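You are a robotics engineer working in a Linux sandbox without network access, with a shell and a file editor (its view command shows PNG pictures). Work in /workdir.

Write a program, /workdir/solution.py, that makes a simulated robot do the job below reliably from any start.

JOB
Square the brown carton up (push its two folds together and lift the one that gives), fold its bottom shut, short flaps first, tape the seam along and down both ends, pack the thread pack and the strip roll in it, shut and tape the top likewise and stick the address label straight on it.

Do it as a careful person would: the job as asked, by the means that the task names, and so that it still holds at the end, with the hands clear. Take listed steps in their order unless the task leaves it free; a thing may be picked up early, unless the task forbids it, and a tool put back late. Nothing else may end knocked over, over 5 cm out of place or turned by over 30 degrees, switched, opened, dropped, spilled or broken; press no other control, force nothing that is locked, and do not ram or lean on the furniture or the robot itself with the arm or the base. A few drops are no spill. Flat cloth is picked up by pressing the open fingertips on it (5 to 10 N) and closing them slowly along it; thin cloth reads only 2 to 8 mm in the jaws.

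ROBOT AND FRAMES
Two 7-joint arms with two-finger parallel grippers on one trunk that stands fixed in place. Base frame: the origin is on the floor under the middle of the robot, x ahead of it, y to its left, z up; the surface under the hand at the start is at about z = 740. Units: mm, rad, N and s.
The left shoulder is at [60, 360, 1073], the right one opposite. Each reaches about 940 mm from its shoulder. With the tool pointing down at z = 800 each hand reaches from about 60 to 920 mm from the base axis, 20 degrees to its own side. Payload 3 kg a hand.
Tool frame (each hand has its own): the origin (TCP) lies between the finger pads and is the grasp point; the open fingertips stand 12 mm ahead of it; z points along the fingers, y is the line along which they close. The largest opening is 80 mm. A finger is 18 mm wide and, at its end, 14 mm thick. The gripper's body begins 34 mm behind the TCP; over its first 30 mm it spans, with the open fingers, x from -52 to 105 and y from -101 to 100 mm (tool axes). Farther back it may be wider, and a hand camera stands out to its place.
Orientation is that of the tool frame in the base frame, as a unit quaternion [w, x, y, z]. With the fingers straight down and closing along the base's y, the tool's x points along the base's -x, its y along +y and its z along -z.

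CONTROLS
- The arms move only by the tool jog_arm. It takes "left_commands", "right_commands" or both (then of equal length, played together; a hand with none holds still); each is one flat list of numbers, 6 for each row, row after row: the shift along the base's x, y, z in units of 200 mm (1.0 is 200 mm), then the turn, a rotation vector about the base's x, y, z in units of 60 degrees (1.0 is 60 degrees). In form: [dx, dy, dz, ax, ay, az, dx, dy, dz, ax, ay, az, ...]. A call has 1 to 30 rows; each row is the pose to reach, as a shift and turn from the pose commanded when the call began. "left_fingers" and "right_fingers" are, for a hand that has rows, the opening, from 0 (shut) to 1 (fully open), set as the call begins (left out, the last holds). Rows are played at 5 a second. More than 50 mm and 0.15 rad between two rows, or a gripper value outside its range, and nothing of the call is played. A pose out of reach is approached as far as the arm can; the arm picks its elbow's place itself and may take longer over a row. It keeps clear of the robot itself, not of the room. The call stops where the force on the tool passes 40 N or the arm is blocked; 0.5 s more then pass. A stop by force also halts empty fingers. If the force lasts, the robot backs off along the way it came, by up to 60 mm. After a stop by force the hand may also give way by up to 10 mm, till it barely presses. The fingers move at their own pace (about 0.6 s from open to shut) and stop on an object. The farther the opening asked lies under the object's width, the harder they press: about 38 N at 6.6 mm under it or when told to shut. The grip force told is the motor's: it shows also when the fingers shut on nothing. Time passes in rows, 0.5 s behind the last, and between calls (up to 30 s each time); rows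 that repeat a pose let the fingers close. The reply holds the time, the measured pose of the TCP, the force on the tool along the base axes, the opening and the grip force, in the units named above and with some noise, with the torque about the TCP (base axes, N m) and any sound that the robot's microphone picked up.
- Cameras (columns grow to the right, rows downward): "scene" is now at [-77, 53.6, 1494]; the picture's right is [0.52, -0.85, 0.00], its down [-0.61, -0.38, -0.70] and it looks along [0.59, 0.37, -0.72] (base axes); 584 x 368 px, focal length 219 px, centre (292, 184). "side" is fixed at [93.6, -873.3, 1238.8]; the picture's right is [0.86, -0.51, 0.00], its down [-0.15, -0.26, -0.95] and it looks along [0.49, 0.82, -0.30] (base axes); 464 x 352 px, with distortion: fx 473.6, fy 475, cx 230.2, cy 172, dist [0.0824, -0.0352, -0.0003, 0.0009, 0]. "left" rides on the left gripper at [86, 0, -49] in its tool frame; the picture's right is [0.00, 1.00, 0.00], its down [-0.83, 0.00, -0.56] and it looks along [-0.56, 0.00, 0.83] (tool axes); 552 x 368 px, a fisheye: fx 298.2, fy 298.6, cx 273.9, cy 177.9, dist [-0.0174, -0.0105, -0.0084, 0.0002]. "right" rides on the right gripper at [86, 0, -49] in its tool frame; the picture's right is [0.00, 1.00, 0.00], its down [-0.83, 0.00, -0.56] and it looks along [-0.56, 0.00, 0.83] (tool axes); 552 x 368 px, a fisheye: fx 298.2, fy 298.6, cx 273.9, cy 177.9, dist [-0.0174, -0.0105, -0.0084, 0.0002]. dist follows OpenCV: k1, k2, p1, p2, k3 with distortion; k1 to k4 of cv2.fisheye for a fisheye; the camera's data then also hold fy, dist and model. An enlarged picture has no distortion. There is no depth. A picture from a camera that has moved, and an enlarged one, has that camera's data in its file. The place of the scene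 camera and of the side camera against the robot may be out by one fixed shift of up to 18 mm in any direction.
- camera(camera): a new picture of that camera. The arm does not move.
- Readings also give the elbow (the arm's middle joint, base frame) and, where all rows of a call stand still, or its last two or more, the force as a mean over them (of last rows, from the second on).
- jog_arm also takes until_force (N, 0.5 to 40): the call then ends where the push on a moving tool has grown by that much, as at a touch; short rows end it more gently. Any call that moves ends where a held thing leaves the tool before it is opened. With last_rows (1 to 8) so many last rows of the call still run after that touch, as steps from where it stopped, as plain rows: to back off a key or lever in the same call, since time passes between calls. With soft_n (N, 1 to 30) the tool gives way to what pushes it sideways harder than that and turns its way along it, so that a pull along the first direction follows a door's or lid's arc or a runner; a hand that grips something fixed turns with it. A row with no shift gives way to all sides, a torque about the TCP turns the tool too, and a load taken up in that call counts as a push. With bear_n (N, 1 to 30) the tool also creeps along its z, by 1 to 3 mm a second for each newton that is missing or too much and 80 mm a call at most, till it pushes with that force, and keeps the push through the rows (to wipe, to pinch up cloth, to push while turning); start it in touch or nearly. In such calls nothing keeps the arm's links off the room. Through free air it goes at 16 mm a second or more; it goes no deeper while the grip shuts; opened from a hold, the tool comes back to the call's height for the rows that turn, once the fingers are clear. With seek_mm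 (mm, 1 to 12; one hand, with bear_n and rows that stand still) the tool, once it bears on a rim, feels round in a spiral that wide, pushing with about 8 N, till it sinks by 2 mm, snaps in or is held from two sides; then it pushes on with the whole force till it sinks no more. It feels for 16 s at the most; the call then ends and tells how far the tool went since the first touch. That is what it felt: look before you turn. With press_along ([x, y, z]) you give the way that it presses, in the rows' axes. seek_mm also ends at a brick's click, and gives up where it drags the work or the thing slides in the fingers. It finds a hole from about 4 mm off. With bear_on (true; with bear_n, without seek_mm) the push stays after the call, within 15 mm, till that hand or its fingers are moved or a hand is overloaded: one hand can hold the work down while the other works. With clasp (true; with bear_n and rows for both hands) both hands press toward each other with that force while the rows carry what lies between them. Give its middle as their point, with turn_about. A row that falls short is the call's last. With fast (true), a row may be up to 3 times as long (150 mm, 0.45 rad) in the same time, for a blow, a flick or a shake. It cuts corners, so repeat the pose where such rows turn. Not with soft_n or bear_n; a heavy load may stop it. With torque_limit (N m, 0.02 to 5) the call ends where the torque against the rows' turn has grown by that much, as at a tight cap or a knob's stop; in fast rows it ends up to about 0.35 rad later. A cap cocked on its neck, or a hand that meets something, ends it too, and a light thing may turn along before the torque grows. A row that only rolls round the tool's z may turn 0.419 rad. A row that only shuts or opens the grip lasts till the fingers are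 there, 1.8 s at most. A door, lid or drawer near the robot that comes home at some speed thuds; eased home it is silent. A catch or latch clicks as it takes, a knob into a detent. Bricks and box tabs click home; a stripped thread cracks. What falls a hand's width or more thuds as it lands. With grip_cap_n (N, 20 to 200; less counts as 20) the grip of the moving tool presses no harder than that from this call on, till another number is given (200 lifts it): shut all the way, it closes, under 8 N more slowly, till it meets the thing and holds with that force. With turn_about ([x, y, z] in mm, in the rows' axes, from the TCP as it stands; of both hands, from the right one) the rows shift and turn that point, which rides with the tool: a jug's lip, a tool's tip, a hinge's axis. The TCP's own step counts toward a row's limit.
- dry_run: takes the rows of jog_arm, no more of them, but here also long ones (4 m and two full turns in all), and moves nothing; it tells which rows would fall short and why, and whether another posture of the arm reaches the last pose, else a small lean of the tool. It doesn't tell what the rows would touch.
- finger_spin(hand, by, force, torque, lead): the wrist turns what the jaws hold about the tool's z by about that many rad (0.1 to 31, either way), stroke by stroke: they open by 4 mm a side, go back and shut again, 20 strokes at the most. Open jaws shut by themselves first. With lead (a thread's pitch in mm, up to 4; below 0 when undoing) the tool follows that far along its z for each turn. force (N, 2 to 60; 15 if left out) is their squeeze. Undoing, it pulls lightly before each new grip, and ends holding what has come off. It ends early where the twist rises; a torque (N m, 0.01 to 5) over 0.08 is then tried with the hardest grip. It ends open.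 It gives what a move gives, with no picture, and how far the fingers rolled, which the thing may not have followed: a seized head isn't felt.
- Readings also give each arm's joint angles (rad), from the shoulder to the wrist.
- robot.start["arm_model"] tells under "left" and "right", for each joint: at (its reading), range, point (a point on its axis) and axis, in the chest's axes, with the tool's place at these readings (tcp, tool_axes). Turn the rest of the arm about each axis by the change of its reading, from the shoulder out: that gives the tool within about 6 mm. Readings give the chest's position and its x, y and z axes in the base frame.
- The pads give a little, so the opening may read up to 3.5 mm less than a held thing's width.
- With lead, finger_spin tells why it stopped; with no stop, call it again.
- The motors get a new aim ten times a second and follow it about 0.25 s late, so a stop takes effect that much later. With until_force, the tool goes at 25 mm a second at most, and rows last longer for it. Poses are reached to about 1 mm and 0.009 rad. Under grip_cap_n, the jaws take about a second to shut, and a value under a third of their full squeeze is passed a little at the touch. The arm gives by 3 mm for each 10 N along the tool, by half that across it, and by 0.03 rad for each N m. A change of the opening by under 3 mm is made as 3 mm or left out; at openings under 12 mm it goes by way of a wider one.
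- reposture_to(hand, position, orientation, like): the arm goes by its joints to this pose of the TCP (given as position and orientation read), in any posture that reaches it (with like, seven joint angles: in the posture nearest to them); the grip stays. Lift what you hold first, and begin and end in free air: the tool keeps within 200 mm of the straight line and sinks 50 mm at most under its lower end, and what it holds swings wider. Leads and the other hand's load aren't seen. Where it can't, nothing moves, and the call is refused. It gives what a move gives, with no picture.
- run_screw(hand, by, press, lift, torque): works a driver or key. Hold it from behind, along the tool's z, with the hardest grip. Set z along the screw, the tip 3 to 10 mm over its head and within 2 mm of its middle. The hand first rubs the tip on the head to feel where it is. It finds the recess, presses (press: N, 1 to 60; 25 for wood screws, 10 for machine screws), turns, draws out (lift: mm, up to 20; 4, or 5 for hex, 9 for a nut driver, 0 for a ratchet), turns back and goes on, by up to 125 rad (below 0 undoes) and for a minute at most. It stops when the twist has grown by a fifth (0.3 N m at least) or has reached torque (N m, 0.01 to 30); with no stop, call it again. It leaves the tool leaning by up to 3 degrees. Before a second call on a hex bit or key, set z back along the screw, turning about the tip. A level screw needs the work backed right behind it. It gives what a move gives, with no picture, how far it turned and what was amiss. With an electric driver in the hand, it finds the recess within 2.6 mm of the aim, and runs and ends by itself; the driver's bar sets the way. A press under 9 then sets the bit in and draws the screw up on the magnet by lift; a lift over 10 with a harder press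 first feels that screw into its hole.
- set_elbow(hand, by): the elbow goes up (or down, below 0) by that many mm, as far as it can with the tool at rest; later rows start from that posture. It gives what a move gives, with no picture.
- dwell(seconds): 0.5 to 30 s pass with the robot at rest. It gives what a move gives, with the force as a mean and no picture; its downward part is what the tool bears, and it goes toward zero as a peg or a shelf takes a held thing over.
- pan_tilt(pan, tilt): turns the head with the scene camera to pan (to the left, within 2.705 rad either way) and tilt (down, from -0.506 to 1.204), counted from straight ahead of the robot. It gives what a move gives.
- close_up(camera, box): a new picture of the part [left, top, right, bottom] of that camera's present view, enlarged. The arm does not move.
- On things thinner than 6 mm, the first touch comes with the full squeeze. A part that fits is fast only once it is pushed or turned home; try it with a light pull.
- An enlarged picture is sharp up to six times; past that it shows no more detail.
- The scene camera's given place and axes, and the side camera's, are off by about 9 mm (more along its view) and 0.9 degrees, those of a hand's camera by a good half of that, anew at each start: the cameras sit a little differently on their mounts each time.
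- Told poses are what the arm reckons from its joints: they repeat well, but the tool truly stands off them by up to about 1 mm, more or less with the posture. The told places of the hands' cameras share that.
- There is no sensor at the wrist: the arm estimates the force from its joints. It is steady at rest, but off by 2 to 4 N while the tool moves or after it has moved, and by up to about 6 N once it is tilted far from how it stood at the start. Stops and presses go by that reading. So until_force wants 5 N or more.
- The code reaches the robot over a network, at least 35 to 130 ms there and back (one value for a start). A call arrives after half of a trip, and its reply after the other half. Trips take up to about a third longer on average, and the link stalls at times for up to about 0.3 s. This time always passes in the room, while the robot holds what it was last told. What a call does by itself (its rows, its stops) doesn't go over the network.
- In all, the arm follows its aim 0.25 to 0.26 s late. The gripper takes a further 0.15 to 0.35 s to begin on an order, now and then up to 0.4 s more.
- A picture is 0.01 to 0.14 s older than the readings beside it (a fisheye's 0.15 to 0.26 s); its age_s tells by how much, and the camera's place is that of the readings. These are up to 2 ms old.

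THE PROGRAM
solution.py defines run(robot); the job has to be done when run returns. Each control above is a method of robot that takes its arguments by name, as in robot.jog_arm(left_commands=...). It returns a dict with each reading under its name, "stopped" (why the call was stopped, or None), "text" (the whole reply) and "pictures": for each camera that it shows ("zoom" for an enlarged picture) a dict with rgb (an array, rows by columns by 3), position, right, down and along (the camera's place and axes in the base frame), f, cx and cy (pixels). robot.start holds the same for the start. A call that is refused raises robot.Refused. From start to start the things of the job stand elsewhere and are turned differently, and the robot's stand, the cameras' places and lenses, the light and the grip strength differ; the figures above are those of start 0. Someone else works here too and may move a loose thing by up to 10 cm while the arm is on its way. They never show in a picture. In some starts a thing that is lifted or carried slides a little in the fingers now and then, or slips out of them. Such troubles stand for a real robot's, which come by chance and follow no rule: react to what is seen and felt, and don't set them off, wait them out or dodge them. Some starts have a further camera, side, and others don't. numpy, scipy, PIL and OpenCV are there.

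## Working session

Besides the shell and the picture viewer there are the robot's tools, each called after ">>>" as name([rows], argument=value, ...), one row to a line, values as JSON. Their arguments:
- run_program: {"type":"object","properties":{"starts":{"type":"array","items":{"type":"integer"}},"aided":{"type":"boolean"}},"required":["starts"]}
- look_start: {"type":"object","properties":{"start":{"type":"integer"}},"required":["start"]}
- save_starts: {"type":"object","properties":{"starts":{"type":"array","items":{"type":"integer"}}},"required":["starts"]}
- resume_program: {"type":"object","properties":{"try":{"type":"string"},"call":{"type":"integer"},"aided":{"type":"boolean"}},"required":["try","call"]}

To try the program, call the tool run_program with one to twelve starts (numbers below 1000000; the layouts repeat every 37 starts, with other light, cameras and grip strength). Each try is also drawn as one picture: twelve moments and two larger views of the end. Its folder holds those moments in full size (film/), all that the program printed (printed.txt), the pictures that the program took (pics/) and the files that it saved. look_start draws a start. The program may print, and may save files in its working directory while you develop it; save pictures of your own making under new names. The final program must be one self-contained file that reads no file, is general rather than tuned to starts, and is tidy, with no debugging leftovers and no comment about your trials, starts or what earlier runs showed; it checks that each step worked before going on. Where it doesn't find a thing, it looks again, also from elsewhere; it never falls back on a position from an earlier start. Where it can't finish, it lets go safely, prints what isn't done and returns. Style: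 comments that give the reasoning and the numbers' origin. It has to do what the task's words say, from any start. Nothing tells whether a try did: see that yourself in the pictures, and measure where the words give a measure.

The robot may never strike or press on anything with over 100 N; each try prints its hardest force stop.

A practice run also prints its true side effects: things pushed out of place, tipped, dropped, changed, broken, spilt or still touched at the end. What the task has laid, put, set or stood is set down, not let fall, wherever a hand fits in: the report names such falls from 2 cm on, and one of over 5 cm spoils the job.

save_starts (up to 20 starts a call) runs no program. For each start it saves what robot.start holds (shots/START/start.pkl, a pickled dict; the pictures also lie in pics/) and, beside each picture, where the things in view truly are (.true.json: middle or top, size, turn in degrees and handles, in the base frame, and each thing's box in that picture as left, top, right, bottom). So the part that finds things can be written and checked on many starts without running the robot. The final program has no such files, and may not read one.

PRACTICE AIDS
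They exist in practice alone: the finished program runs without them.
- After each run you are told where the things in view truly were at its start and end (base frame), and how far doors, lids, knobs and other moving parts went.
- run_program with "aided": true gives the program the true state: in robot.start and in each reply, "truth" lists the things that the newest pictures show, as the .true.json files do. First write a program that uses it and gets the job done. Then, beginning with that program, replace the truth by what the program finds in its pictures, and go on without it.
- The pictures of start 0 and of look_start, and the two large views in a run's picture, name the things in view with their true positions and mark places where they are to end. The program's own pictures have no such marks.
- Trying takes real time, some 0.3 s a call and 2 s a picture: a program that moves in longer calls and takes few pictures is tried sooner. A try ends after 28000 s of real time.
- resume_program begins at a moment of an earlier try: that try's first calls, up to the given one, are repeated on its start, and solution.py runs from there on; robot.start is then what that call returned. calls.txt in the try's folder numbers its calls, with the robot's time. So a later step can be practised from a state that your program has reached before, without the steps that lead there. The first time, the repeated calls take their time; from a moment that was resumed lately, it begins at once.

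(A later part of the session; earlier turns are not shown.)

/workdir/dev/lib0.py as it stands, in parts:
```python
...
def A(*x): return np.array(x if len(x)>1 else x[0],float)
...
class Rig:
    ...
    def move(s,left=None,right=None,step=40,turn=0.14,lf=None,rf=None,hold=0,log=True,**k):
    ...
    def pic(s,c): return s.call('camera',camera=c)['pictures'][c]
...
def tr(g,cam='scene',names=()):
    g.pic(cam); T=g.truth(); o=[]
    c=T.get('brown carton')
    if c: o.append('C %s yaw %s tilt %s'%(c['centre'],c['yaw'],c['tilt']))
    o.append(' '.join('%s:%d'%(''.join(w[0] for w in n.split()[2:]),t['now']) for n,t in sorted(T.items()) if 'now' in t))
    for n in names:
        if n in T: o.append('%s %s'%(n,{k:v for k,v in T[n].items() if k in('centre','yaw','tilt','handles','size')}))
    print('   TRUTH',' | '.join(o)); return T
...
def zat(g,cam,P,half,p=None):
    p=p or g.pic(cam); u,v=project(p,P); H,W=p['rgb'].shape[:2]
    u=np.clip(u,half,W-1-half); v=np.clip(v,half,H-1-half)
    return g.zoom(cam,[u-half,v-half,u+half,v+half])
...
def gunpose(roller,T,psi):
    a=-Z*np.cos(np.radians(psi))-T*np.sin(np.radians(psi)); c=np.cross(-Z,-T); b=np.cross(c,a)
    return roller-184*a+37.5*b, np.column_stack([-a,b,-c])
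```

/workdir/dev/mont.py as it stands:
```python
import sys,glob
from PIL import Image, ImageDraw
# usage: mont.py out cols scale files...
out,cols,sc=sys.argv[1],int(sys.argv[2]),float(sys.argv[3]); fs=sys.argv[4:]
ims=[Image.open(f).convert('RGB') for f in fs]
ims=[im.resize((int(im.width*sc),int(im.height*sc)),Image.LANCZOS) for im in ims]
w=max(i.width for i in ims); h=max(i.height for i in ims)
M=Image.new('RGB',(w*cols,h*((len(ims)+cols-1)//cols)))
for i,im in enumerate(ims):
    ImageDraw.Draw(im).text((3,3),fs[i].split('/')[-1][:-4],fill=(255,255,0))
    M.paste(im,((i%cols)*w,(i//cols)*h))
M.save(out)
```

>>> resume_program(try="015_start5", call=17, aided=true)

```text
start 5: the program ran to its end; ended at 51 s after 20 calls; force stops 0; side effects: swap carton left is still touched; swap carton left top is still touched; swap gun is still touched; picture: runs/016_start5/film.png
truly, at the start (base frame, mm): brown carton middle [635.0, 34.0, 742.0], turned -87.0 degrees; thread pack middle [660.0, 242.0, 765.0], turned -135.0 degrees; brown carton inside top [595.0, 32.0, 813.0], turned -87.0 degrees; strip roll middle [649.0, 352.0, 765.0], turned -31.0 degrees; address label middle [835.0, 250.0, 815.0], turned -98.0 degrees; brown carton back wall middle [643.0, -106.0, 751.0], turned to 178.0 degrees (shut 90.0, open 0.0); brown carton right wall middle [644.0, -136.0, 744.0], turned to 2.0 degrees (shut 90.0, open 0.0); brown carton back bottom flap middle [562.0, -111.0, 751.0], turned to 0.0 degrees (shut 90.0, open 0.0); brown carton back top flap middle [724.0, -101.0, 751.0], turned to 0.0 degrees (shut 90.0, open 0.0); brown carton right bottom flap middle [567.0, -140.0, 744.0], turned to -0.0 degrees (shut 90.0, open 0.0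); brown carton right top flap middle [722.0, -132.0, 744.0], turned to -0.0 degrees (shut 90.0, open 0.0); brown carton front bottom flap middle [554.0, 29.0, 742.0], turned to 0.0 degrees (shut 90.0, open 0.0); brown carton front top flap middle [716.0, 38.0, 742.0], turned to 0.0 degrees (shut 90.0, open 0.0); brown carton left wall middle [633.0, 64.0, 748.0], turned to 2.0 degrees (shut 90.0, open 0.0); brown carton left bottom flap middle [556.0, 59.0, 748.0], turned to 0.0 degrees (shut 90.0, open 0.0); brown carton left top flap middle [710.0, 68.0, 748.0], turned to 0.0 degrees (shut 90.0, open 0.0)
truly, at the end (base frame, mm): brown carton middle [499.0, 40.0, 742.0], turned -90.0 degrees; thread pack middle [660.0, 242.0, 765.0], turned -135.0 degrees; brown carton inside top [459.0, 40.0, 813.0], turned -90.0 degrees; strip roll middle [649.0, 352.0, 765.0], turned -31.0 degrees; address label middle [835.0, 250.0, 815.0], turned -98.0 degrees; brown carton left top flap middle [576.0, 70.0, 748.0], turned to 0.4 degrees (shut 90.0, open 0.0); brown carton left wall middle [499.0, 70.0, 748.0], turned to 2.0 degrees (shut 90.0, open 0.0); brown carton front top flap middle [580.0, 40.0, 742.0], turned to -0.0 degrees (shut 90.0, open 0.0); red tape gun middle [545.0, -99.0, 922.0], turned -113.0 degrees; brown carton left bottom flap middle [421.0, 70.0, 748.0], turned to 0.3 degrees (shut 90.0, open 0.0); brown carton front bottom flap middle [417.0, 40.0, 742.0], turned to 0.0 degrees (shut 90.0, open 0.0); brown carton back top flap middle [580.0, -100.0, 750.0], turned to 0.5 degrees (shut 90.0, open 0.0); brown carton back wall middle [499.0, -100.0, 751.0], turned to 178.0 degrees (shut 90.0, open 0.0); brown carton right top flap middle [577.0,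 -130.0, 744.0], turned to -0.1 degrees (shut 90.0, open 0.0); brown carton right wall middle [499.0, -131.0, 744.0], turned to 2.0 degrees (shut 90.0, open 0.0); brown carton back bottom flap middle [418.0, -100.0, 750.0], turned to 0.2 degrees (shut 90.0, open 0.0)
truly, parts that move: brown carton back wall turns from 90 (shut) to 0 (open) degrees: 178 at the start, 178 to 178 on the way, 178 at the end; brown carton right wall turns from 90 (shut) to 0 (open) degrees: 2 at the start, 2 to 2 on the way, 2 at the end; brown carton back bottom flap turns from 90 (shut) to 0 (open) degrees: 0 at the start, 0 to 0.2 on the way, 0.2 at the end; brown carton back top flap turns from 90 (shut) to 0 (open) degrees: 0 at the start, 0 to 0.6 on the way, 0.5 at the end; brown carton right bottom flap turns from 90 (shut) to 0 (open) degrees: -0 at the start, -0 to -0 on the way, 0 at the end; brown carton right top flap turns from 90 (shut) to 0 (open) degrees: -0 at the start, -0.1 to -0 on the way, -0.1 at the end; brown carton front bottom flap turns from 90 (shut) to 0 (open) degrees: 0 at the start, 0 to 0 on the way, 0 at the end; brown carton front top flap turns from 90 (shut) to 0 (open) degrees: 0 at the start, 0 to 0.1 on the way, -0 at the end
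#3 35.4 l [540.8  60.  764.4] err [0.8 0.  4.9] F [-3.   0.2 11.4] op 80.0 ey 305.1 
#4 37.4 r [ 627.4 -100.1  964. ] err [-0.1 -0.1  0. ] F [-0.6 -0.5 -3.5] op 22.1 ey -377.1 
#7 40.1 r [ 628.2 -100.   941.5] err [0.7 0.  2.5] F [-1.1 -0.3  4.1] op 22.1 ey -377.9 
roller z 755.0
#8 41.5 r [ 628.6 -100.   941.4] err [1.1 0.  3.4] F [-1.2 -0.9  6.3] op 22.1 ey -378.0 
#11 44.6 r [588.7 -99.4 942.1] err [1.2 0.6 4.1] F [0.8 0.5 8. ] op 22.1 ey -376.9 
#12 47.8 r [538.3 -99.2 942.3] err [0.8 0.8 4.3] F [0.7 0.  8. ] op 22.1 ey -375.1 
#17 50.8 r [ 527.5 -100.2  958.2] err [ 0.  -0.2  0.2] F [ 1.6 -1.5 -3.8] op 22.1 ey -372.0
```

```bash
cd /workdir; python3 dev/mont.py dev/m.png 3 0.9 $(ls -d runs/*/ | tail -1)pics/*zoom.png
```

```text
(no output)
```

View /workdir/dev/m.png

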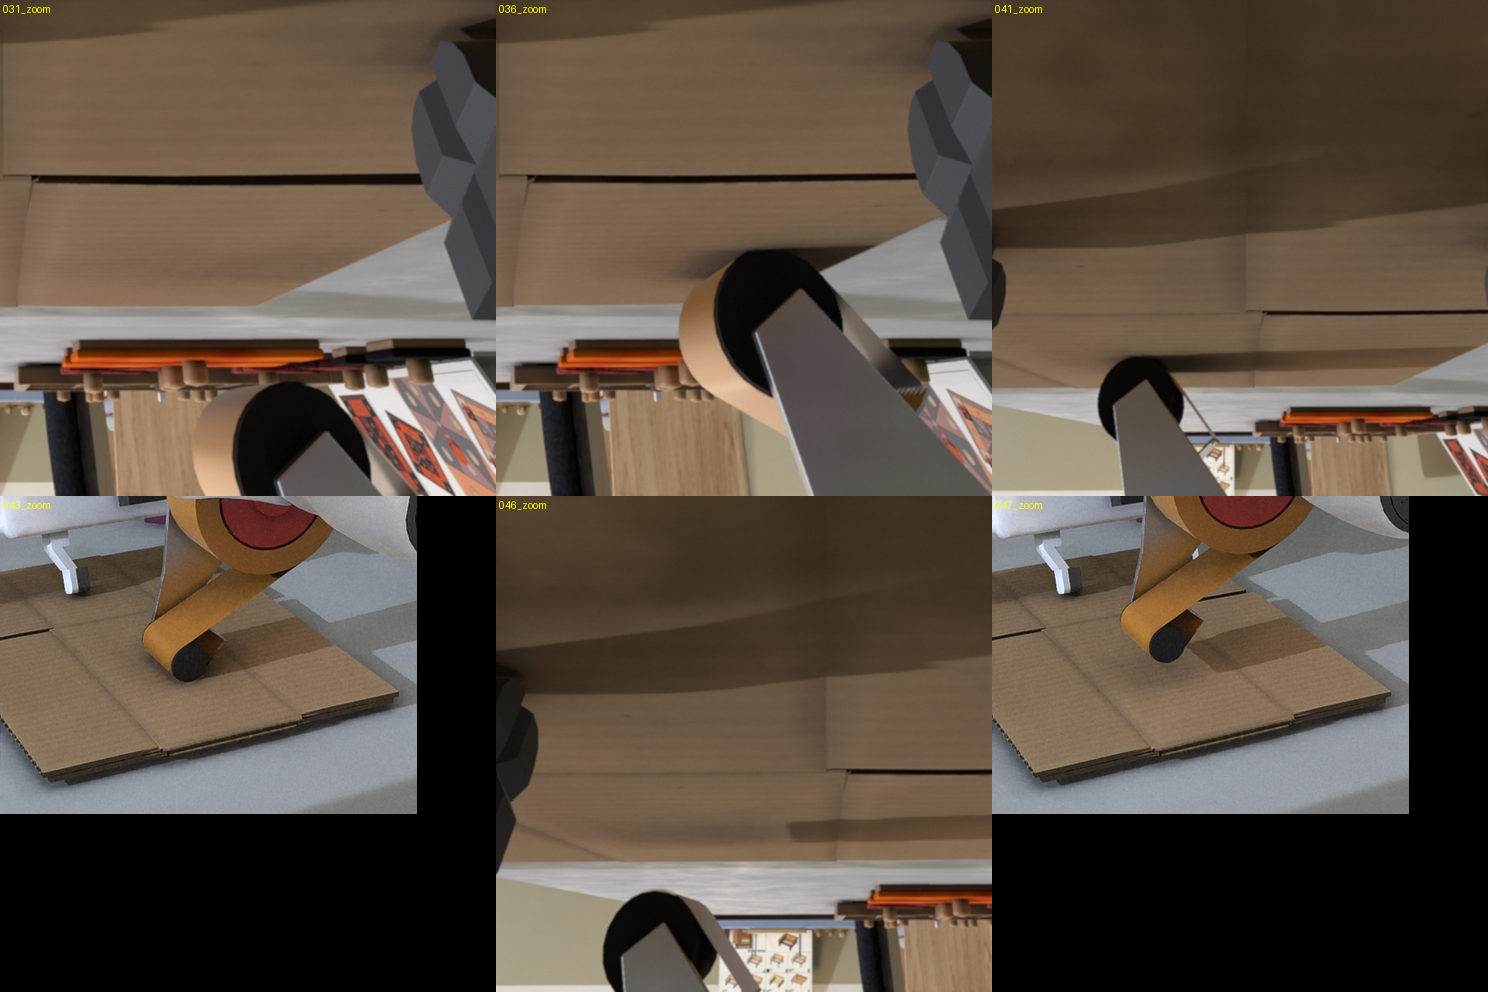

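```bash
cd /workdir; ls; ls dev runs; cat dev/lib0.py; cat solution.py
```

```text
dev
pics
runs
shots
solution.py
start0
dev:
__pycache__
cam.py
fitnull.py
kin.py
lib0.py
m.png
m2.png
mont.py
summ.py
t1.py

runs:
003_start0
004_start10
005_start5
006_start5
007_start5
008_start5
009_start5
010_start5
011_start5
012_start5
013_start5
014_start5
015_start5
016_start5
import numpy as np, cv2, kin
from scipy.spatial.transform import Rotation as Rot, Slerp
np.set_printoptions(precision=1,suppress=True,linewidth=160)
def A(*x): return np.array(x if len(x)>1 else x[0],float)
def unit(v): v=np.asarray(v,float); return v/np.linalg.norm(v)
def q2R(q): return Rot.from_quat([q[1],q[2],q[3],q[0]]).as_matrix()
def R2q(R): x,y,z,w=Rot.from_matrix(R).as_quat(); return [w,x,y,z]
def rot(ax,deg): return Rot.from_rotvec(unit(ax)*np.radians(deg)).as_matrix()
X,Y,Z=np.eye(3)
DOWN=np.array([[-1,0,0],[0,1,0],[0,0,-1.]]).T
def down(yaw=0): return rot(Z,yaw)@DOWN
def frame(z,y):
    z=unit(z); y=unit(np.asarray(y,float)-z*np.dot(y,z)); return np.column_stack([np.cross(y,z),y,z])
CAMP=A(86,0,-49); CAMR=np.column_stack([A(0,1,0),unit([-.827,0,-.562]),unit([-.562,0,.827])])
def campose(eye,target,right):
    al=unit(A(target)-A(eye)); r=unit(A(right)-al*np.dot(right,al)); Rc=np.column_stack([r,np.cross(al,r),al])
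    R=Rc@CAMR.T; return A(eye)-R@CAMP,R
HULL=np.array([[x,y,z] for x in(-31,31) for y in(-101,101) for z in(-36,-100)]+[[-52,y,z] for y in(-20,20) for z in(-36,-80)]+[[105,y,z] for y in(-15,15) for z in(-45,-70)]+[[80,y,-36] for y in(-15,15)],float)
class Rig:
    def __init__(s,robot):
        s.robot=robot; s.r=robot.start; s.cmd={}; s.n=0
        for h in('left','right'): s.sync(h)
    def pose(s,h): return A(s.r[h+'_position']),q2R(s.r[h+'_orientation'])
    def sync(s,h): s.cmd[h]=s.pose(h)
    def force(s,h): return A(s.r[h+'_force'])
    def call(s,name,**k):
        s.r={**s.r,**getattr(s.robot,name)(**k)}; s.n+=1
        import json
        with open('log.jsonl','a') as f: f.write(json.dumps({'n':s.n,'name':name,'args':k,'r':{a:b for a,b in s.r.items() if a not in('pictures',)}},default=lambda o:np.asarray(o).tolist())+'\n')
        return s.r
    def move(s,left=None,right=None,step=40,turn=0.14,lf=None,rf=None,hold=0,log=True,**k):
        ways={h:(w if isinstance(w,list) else [w]) for h,w in(('left',left),('right',right)) if w is not None}
        n=max(len(w) for w in ways.values())
        cur={h:s.cmd[h] for h in ways}; rows={h:[] for h in ways}
        for i in range(n):
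            nxt={}
            for h,w in ways.items():
                p,R=w[min(i,len(w)-1)]
                nxt[h]=(cur[h][0] if p is None else A(p),cur[h][1] if R is None else R)
            rv={h:Rot.from_matrix(nxt[h][1]@cur[h][1].T).as_rotvec() for h in ways}
            m=max(1,*[int(np.ceil(max(np.linalg.norm(nxt[h][0]-cur[h][0])/step,np.linalg.norm(rv[h])/turn)-1e-6)) for h in ways])
            for j in range(1,m+1):
                for h in ways: rows[h].append((cur[h][0]+(nxt[h][0]-cur[h][0])*j/m,Rot.from_rotvec(rv[h]*j/m).as_matrix()@cur[h][1]))
            cur=nxt
        for h in ways: rows[h]+=[rows[h][-1]]*hold
        for h in ways:
            for p,R in rows[h]:
                zz=(HULL@R.T+p)[:,2].min()
                if zz<741: raise RuntimeError('hull under the table %s %s %.1f'%(h,p,zz))
        N=len(next(iter(rows.values()))); a=0
        while a<N:
            nc=int(np.ceil((N-a)/30)); per=int(np.ceil((N-a)/nc))
            if 'left' in ways:
                for attempt in range(2):
                    q=A(s.r['left_joint angles']); ok=0
                    for p,R in rows['left'][a:a+per]:
                        q=kin.ik('left',q,p,R)
                        if kin.fk('left',q)[2][2:4,1].max()>395: break
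                        ok+=1
                    if ok>=min(per,2) or attempt: break
                    s.call('set_elbow',hand='left',by=150); print('  elbow',s.r['left_elbow'],s.r['left_joint angles'],s.extra())
                per=max(ok,1)
            kw=dict(k)
            for h in ways:
                p0,R0=s.cmd[h]
                kw[h+'_commands']=[float(v) for p,R in rows[h][a:a+per] for v in(*((p-p0)/200),*(Rot.from_matrix(R@R0.T).as_rotvec()/(np.pi/3)))]
            if lf is not None: kw['left_fingers']=lf/80
            if rf is not None: kw['right_fingers']=rf/80
            s.call('jog_arm',**kw)
            for h in ways: s.cmd[h]=rows[h][a:a+per][-1]
            if s.r['stopped']:
                for h in ways: s.sync(h)
                break
            a+=per
        for h in ways:
            e=s.pose(h)[0]-s.cmd[h][0]
            if log: print('#%d'%s.n,'%.1f'%s.r['clock'],h[0],s.pose(h)[0],'err',e,'F',s.force(h),'op',s.r[h+'_opening'],'ey',s.r[h+'_elbow'][1], s.extra() if h==list(ways)[-1] else '')
            if np.linalg.norm(e)>12 or 'bear_n' in k or 'soft_n' in k: s.sync(h)
        return s.r['stopped']
    def extra(s):
        keep=[l for l in s.r['text'].split('\n') if not l.startswith(('clock','left_','right_','chest','head pan','left joints','right joints'))]
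        return ' | '.join(k.replace('the force on the tool changed by as much as was asked','TOUCH').split('; the commanded')[0] for k in keep if not k.startswith(('stops so far','hardest')))[:200]
    def pic(s,c): return s.call('camera',camera=c)['pictures'][c]
    def zoom(s,c,box): return s.call('close_up',camera=c,box=[int(b) for b in box])['pictures']['zoom']
    def truth(s): return {t['name']:t for t in s.r.get('truth',[])}
def tr(g,cam='scene',names=()):
    g.pic(cam); T=g.truth(); o=[]
    c=T.get('brown carton')
    if c: o.append('C %s yaw %s tilt %s'%(c['centre'],c['yaw'],c['tilt']))
    o.append(' '.join('%s:%d'%(''.join(w[0] for w in n.split()[2:]),t['now']) for n,t in sorted(T.items()) if 'now' in t))
    for n in names:
        if n in T: o.append('%s %s'%(n,{k:v for k,v in T[n].items() if k in('centre','yaw','tilt','handles','size')}))
    print('   TRUTH',' | '.join(o)); return T
from cam import project
def zat(g,cam,P,half,p=None):
    p=p or g.pic(cam); u,v=project(p,P); H,W=p['rgb'].shape[:2]
    u=np.clip(u,half,W-1-half); v=np.clip(v,half,H-1-half)
    return g.zoom(cam,[u-half,v-half,u+half,v+half])
def repost(g,h,pose,like=None):
    k=dict(hand=h,position=[float(x) for x in pose[0]],orientation=[float(x) for x in R2q(pose[1])])
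    if like is not None: k['like']=[float(x) for x in like]
    g.call('reposture_to',**k); g.cmd[h]=pose
    print('#%d'%g.n,'repost',h,g.pose(h)[0],g.r[h+'_joint angles'],g.r[h+'_elbow'],g.extra())
def gunpose(roller,T,psi):
    a=-Z*np.cos(np.radians(psi))-T*np.sin(np.radians(psi)); c=np.cross(-Z,-T); b=np.cross(c,a)
    return roller-184*a+37.5*b, np.column_stack([-a,b,-c])
import sys,time; sys.path.insert(0,'/workdir/dev')
from lib0 import *
def run(robot):
    g=Rig(robot); G=['red tape gun']; T=-X
    RL=rot(X,-20)@down(-90)
    g.move(left=((540,60,830),RL),log=False)
    g.move(left=((540,60,775),RL),step=15,log=False); g.move(left=((540,60,759.5),RL),step=4,hold=2)
    g.move(right=gunpose(A(590,-100,780),T,0),step=10,hold=2)
    zat(g,'left',[590,-100,770],50)
    g.move(right=gunpose(A(590,-100,755),T,0),step=3,until_force=8)
    z=g.cmd['right'][0][2]-184; print('roller z',z); z-=1
    g.move(right=gunpose(A(590,-100,z),T,0),hold=3)
    zat(g,'left',[590,-100,770],50)
    g.move(right=gunpose(A(550,-100,z),T,0),step=5,hold=3)
    g.move(right=gunpose(A(500,-100,z),T,0),step=5,hold=3)
    zat(g,'left',[540,-100,770],100); p=g.pic('side'); zat(g,'side',[540,-100,770],50,p)
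    g.move(right=gunpose(A(490,-100,z+20),T,0),step=4,hold=3)
    zat(g,'left',[520,-100,770],80); zat(g,'side',[540,-100,770],50,p)
```

```bash
cd /workdir; cat dev/kin.py dev/cam.py dev/mont.py; ls runs/016_start5 runs/016_start5/pics; cat runs/016_start5/calls.txt
```

```text
import numpy as np, pickle
from scipy.spatial.transform import Rotation as Rot
ST=pickle.load(open('/workdir/shots/0/start.pkl','rb')); MODEL=ST['arm_model']; CH=np.array([0,0,1073.1])
def rodr(a,t):
    K=np.array([[0,-a[2],a[1]],[a[2],0,-a[0]],[-a[1],a[0],0]]); return np.eye(3)+np.sin(t)*K+(1-np.cos(t))*K@K
def fk(h,q):
    m=MODEL[h]; R=np.eye(3); t=CH.copy(); pts=[];axs=[]
    for i in range(7):
        a=np.array(m['axis'][i]); a=a/np.linalg.norm(a); p=np.array(m['point'][i])
        pts.append(R@p+t); axs.append(R@a)
        Ri=rodr(a,q[i]-m['at'][i]); t=R@(p-Ri@p)+t; R=R@Ri
    return R@np.array(m['tcp'])+t, R@np.array(m['tool_axes']).T, np.array(pts),np.array(axs)
if __name__=='__main__':
    np.set_printoptions(precision=2,suppress=True)
    for h,q in(('left',[-0.675, 0.609, 0.984, 2.569, 0.248, 0.101, -1.653]),('right',[-0.831, 0.559, 1.011, 2.601, 0.428, 0.183, -1.904]),('left',[0]*7),('right',[0]*7)):
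        p,R,pts,ax=fk(h,q); print(h,p,'\n',R,'\n',np.hstack([pts,ax]))
LO={h:np.array(MODEL[h]['range'])[:,0] for h in('left','right')}; HI={h:np.array(MODEL[h]['range'])[:,1] for h in('left','right')}
def jac(h,q):
    p,R,pts,ax=fk(h,q); return p,R,np.vstack([np.cross(ax,p-pts).T/1000,ax.T]),pts
def ik(h,q,p1,R1,it=6,W=None):
    q=np.array(q,float); W=np.ones(7) if W is None else W
    for _ in range(it):
        p,R,J,_=jac(h,q); e=np.r_[(p1-p)/1000,Rot.from_matrix(R1@R.T).as_rotvec()]
        if np.abs(e).max()<2e-4: break
        JW=J*W; dq=JW.T@np.linalg.solve(JW@J.T+1e-4*np.eye(6),e); q=np.clip(q+dq,LO[h],HI[h])
    return q
def null(h,q):
    J=jac(h,q)[2]; return np.linalg.svd(J)[2][-1]
def solve_all(h,p,R,n=40,seed=0):
    rng=np.random.default_rng(seed); out=[]
    for _ in range(n):
        q=rng.uniform(LO[h],HI[h])*[.5,.6,.5,1,1,1,1]
        for it in range(60):
            p0,R0,J,_=jac(h,q); e=np.r_[(p-p0)/1000,Rot.from_matrix(R@R0.T).as_rotvec()]
            if np.abs(e).max()<3e-4: out.append(q); break
            dq=J.T@np.linalg.solve(J@J.T+1e-3*np.eye(6),e); dq*=min(1,.5/np.abs(dq).max()); q=np.clip(q+dq,LO[h],HI[h])
    return out
def margin(h,q): return np.minimum(q-LO[h],HI[h]-q).min()
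def follow(h,q,poses):
    qs=[];err=0
    for p,R in poses:
        q=ik(h,q,p,R,it=10); p0,R0,_,_=fk(h,q); err=max(err,np.linalg.norm(p-p0),100*np.linalg.norm(Rot.from_matrix(R@R0.T).as_rotvec())); qs.append(q)
    return np.array(qs),err
def dense(poses,step=30,turn=.12):
    out=[poses[0]]
    for p,R in poses[1:]:
        p0,R0=out[-1]; rv=Rot.from_matrix(R@R0.T).as_rotvec(); m=max(1,int(np.ceil(max(np.linalg.norm(p-p0)/step,np.linalg.norm(rv)/turn))))
        out+=[(p0+(p-p0)*j/m,Rot.from_rotvec(rv*j/m).as_matrix()@R0) for j in range(1,m+1)]
    return out
def best(h,poses,n=40,top=3,ymax=395):
    P=dense(poses); res=[]
    for q in solve_all(h,*P[0],n=n):
        qs,err=follow(h,q,P); pts=np.array([fk(h,x)[2] for x in qs])
        if err<2 and (h=='right' or pts[:,2:4,1].max()<ymax): res.append((min(margin(h,x) for x in qs),qs[0],qs[-1],pts[0,3],pts[-1,3],np.abs(np.diff(qs,axis=0)).max() if len(qs)>1 else 0))
    res.sort(key=lambda r:-r[0]); return res[:top]
import numpy as np, cv2, json
from PIL import Image
def load(path):
    d=json.load(open(path[:-4]+'.json'))
    p={k:(np.array(v,float) if isinstance(v,list) else v) for k,v in d.items()}
    p['rgb']=np.array(Image.open(path).convert('RGB')); return p
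def project(p,P):
    d=np.asarray(P,float)-p['position']; x,y,z=d@p['right'],d@p['down'],d@p['along']
    fy=p.get('fy',p['f']); m=p.get('model')
    if m=='fisheye':
        r=np.hypot(x,y)+1e-9; t=np.arctan2(r,z); k=p['dist']; t2=t*t
        s=t*(1+t2*(k[0]+t2*(k[1]+t2*(k[2]+t2*k[3]))))/r; a,b=x*s,y*s
        a=np.where(t>1.3,1e3,a)
    else:
        z=np.maximum(z,1e-3); a,b=x/z,y/z
        if m:
            k=p['dist']; r2=a*a+b*b; s=1+r2*(k[0]+r2*(k[1]+r2*k[4]))
            a,b=a*s+2*k[2]*a*b+k[3]*(r2+2*a*a),b*s+k[2]*(r2+2*b*b)+2*k[3]*a*b
    return np.stack([p['cx']+p['f']*a,p['cy']+fy*b],-1)
def ray(p,uv):
    uv=np.asarray(uv,float); a=(uv[...,0]-p['cx'])/p['f']; b=(uv[...,1]-p['cy'])/p.get('fy',p['f'])
    if p.get('model')=='fisheye':
        td=np.hypot(a,b)+1e-9; t=td.copy(); k=p['dist']
        for _ in range(8): t2=t*t; t=td/(1+t2*(k[0]+t2*(k[1]+t2*(k[2]+t2*k[3]))))
        a,b,c=a*np.sin(t)/td,b*np.sin(t)/td,np.cos(t)
    else: c=np.ones_like(a)
    d=a[...,None]*p['right']+b[...,None]*p['down']+c[...,None]*p['along']
    return d/np.linalg.norm(d,axis=-1,keepdims=True)
def onz(p,uv,z):
    d=ray(p,uv); return p['position']+d*((z-p['position'][2])/d[...,2:3])
def topview(p,z,x0,x1,y0,y1,res):
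    xs=np.arange(x1,x0,-res); ys=np.arange(y1,y0,-res)
    P=np.stack([*np.meshgrid(xs,ys,indexing='ij'),np.full((len(xs),len(ys)),z)],-1)
    uv=project(p,P).astype(np.float32)
    return cv2.remap(p['rgb'],uv[...,0],uv[...,1],cv2.INTER_LINEAR)
import sys,glob
from PIL import Image, ImageDraw
# usage: mont.py out cols scale files...
out,cols,sc=sys.argv[1],int(sys.argv[2]),float(sys.argv[3]); fs=sys.argv[4:]
ims=[Image.open(f).convert('RGB') for f in fs]
ims=[im.resize((int(im.width*sc),int(im.height*sc)),Image.LANCZOS) for im in ims]
w=max(i.width for i in ims); h=max(i.height for i in ims)
M=Image.new('RGB',(w*cols,h*((len(ims)+cols-1)//cols)))
for i,im in enumerate(ims):
    ImageDraw.Draw(im).text((3,3),fs[i].split('/')[-1][:-4],fill=(255,255,0))
    M.paste(im,((i%cols)*w,(i//cols)*h))
M.save(out)
runs/016_start5:
calls.txt
film
film.png
log.jsonl
pics
printed.txt
solution.py

runs/016_start5/pics:
030_left.json
030_left.png
031_zoom.json
031_zoom.png
035_left.json
035_left.png
036_zoom.json
036_zoom.png
040_left.json
040_left.png
041_zoom.json
041_zoom.png
042_side.json
042_side.png
043_zoom.json
043_zoom.png
045_left.json
045_left.png
046_zoom.json
046_zoom.png
047_zoom.json
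047_zoom.png
1 1.2 s pan_tilt
2 4.5 s jog_arm
3 6.0 s jog_arm
4 8.2 s jog_arm
5 9.2 s jog_arm
6 9.3 s camera
7 12.3 s jog_arm
8 12.5 s camera
9 13.9 s jog_arm
10 14.0 s camera
11 15.6 s jog_arm
12 17.7 s jog_arm
13 19.9 s jog_arm
14 20.0 s camera
15 22.8 s jog_arm
16 22.9 s camera
17 29.2 s jog_arm
18 32.2 s jog_arm
19 33.6 s jog_arm
20 35.4 s jog_arm
21 37.4 s jog_arm
22 37.6 s camera
23 37.7 s close_up
24 40.1 s jog_arm
25 41.5 s jog_arm
26 41.7 s camera
27 41.8 s close_up
28 44.6 s jog_arm
29 47.8 s jog_arm
30 48.0 s camera
31 48.1 s close_up
32 48.2 s camera
33 48.4 s close_up
34 50.8 s jog_arm
35 50.9 s camera
36 51.0 s close_up
37 51.2 s close_up
```

```bash
cd /workdir; python dev/mont.py dev/m.png 2 1.0 runs/016_start5/pics/031_zoom.png runs/016_start5/pics/041_zoom.png runs/016_start5/pics/043_zoom.png runs/016_start5/pics/047_zoom.png; ls start0/pics runs/003_start0/pics runs/004_start10/pics
```

```text
runs/003_start0/pics:
000_left.json
000_left.png
000_right.json
000_right.png
000_scene.json
000_scene.png
000_side.json
000_side.png
002_right.json
002_right.png
003_zoom.json
003_zoom.png
004_zoom.json
004_zoom.png
005_zoom.json
005_zoom.png

runs/004_start10/pics:
000_left.json
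000_left.png
000_right.json
000_right.png
000_scene.json
000_scene.png
000_side.json
000_side.png
002_right.json
002_right.png
003_zoom.json
003_zoom.png
004_zoom.json
004_zoom.png
007_zoom.json
007_zoom.png
008_zoom.json
008_zoom.png
010_zoom.json
010_zoom.png
013_zoom.json
013_zoom.png
016_zoom.json
016_zoom.png
018_zoom.json
018_zoom.png
019_zoom.json
019_zoom.png
020_zoom.json
020_zoom.png

start0/pics:
000_left.json
000_left.png
000_right.json
000_right.png
000_scene.json
000_scene.png
000_side.json
000_side.png
```

View /workdir/dev/m.png

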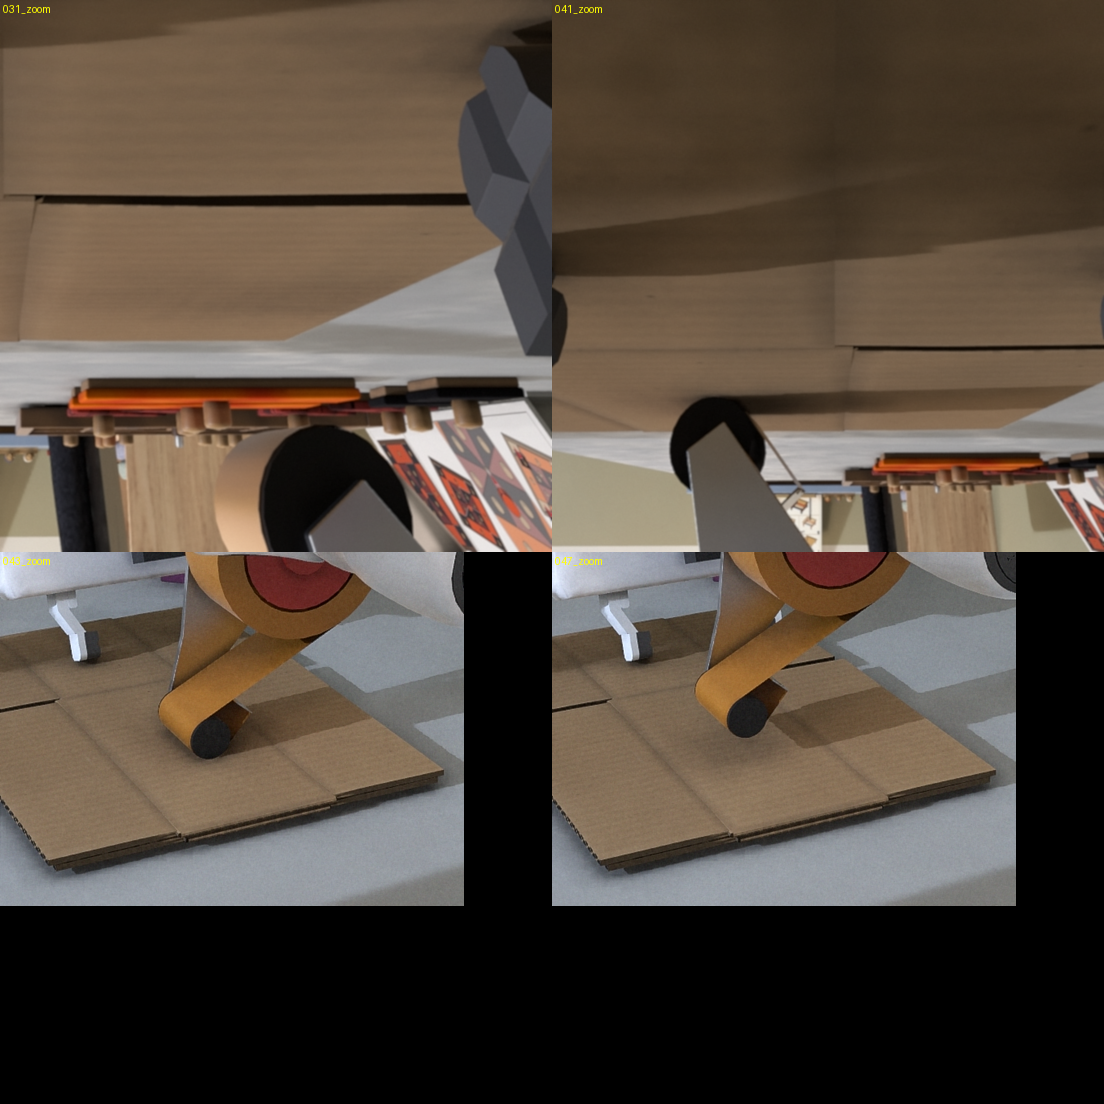

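View /workdir/runs/016_start5/film.png

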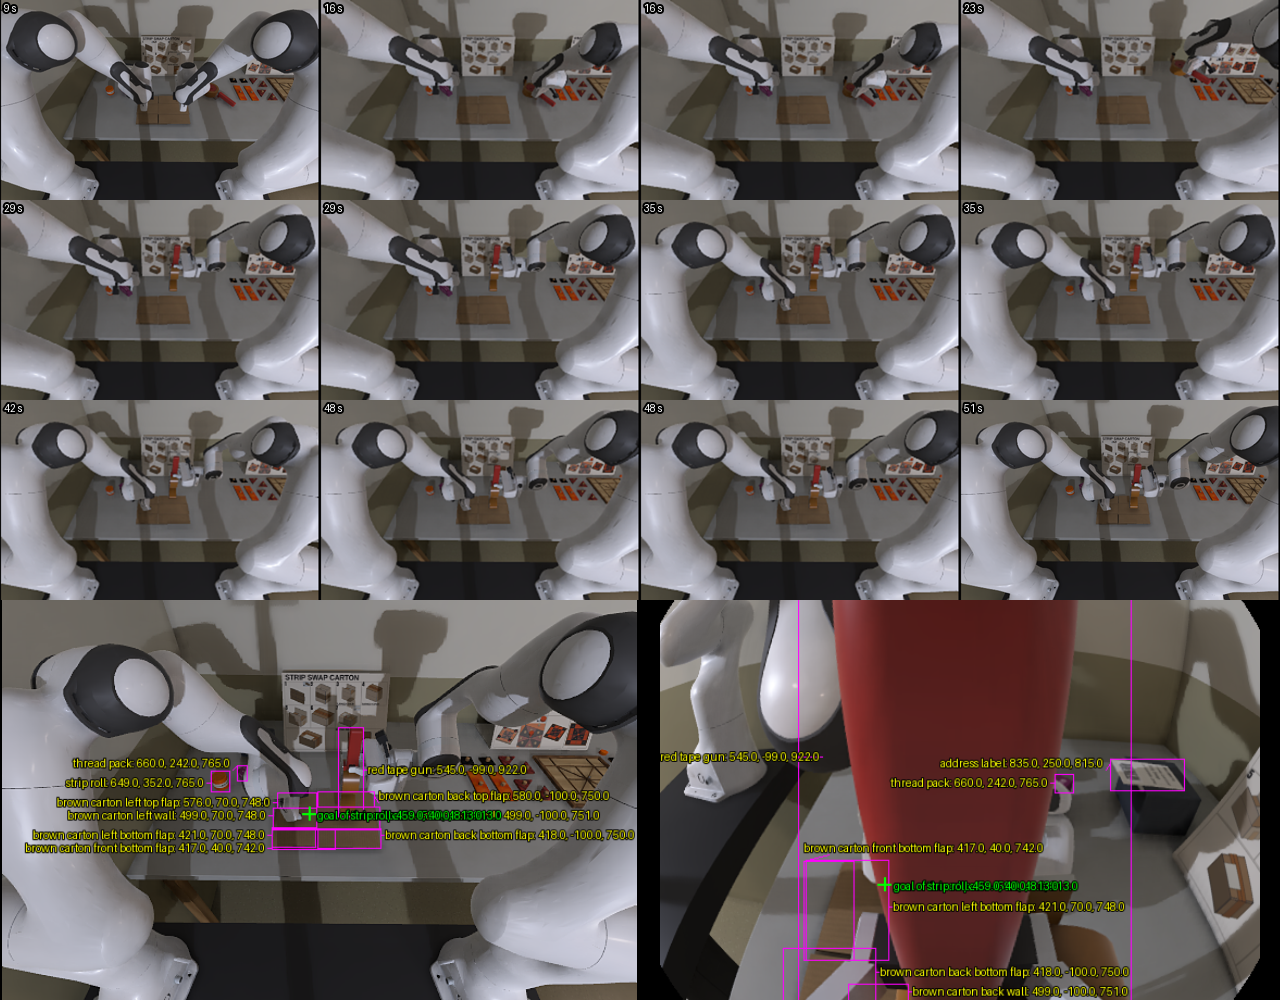

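```bash
cd /workdir; cat runs/016_start5/printed.txt | cut -c1-220; cat > solution.py <<'E'
import sys,time; sys.path.insert(0,'/workdir/dev')
from lib0 import *
def run(robot):
    g=Rig(robot); G=['red tape gun']; T=-X
    g.move(right=gunpose(A(490,-100,850),T,0),step=10,hold=3)
    p=g.pic('side'); zat(g,'side',[540,-100,790],70,p)
    g.move(right=gunpose(A(490,-260,850),T,0),step=20,hold=3)
    p=g.pic('side'); zat(g,'side',[540,-100,790],70,p)
    T=tr(g,'scene',G); print(T['red tape gun']); print([k for k in T])
E
```

```text
#3 35.4 l [540.8  60.  764.4] err [0.8 0.  4.9] F [-3.   0.2 11.4] op 80.0 ey 305.1 
#4 37.4 r [ 627.4 -100.1  964. ] err [-0.1 -0.1  0. ] F [-0.6 -0.5 -3.5] op 22.1 ey -377.1 
#7 40.1 r [ 628.2 -100.   941.5] err [0.7 0.  2.5] F [-1.1 -0.3  4.1] op 22.1 ey -377.9 
roller z 755.0
#8 41.5 r [ 628.6 -100.   941.4] err [1.1 0.  3.4] F [-1.2 -0.9  6.3] op 22.1 ey -378.0 
#11 44.6 r [588.7 -99.4 942.1] err [1.2 0.6 4.1] F [0.8 0.5 8. ] op 22.1 ey -376.9 
#12 47.8 r [538.3 -99.2 942.3] err [0.8 0.8 4.3] F [0.7 0.  8. ] op 22.1 ey -375.1 
#17 50.8 r [ 527.5 -100.2  958.2] err [ 0.  -0.2  0.2] F [ 1.6 -1.5 -3.8] op 22.1 ey -372.0 
```

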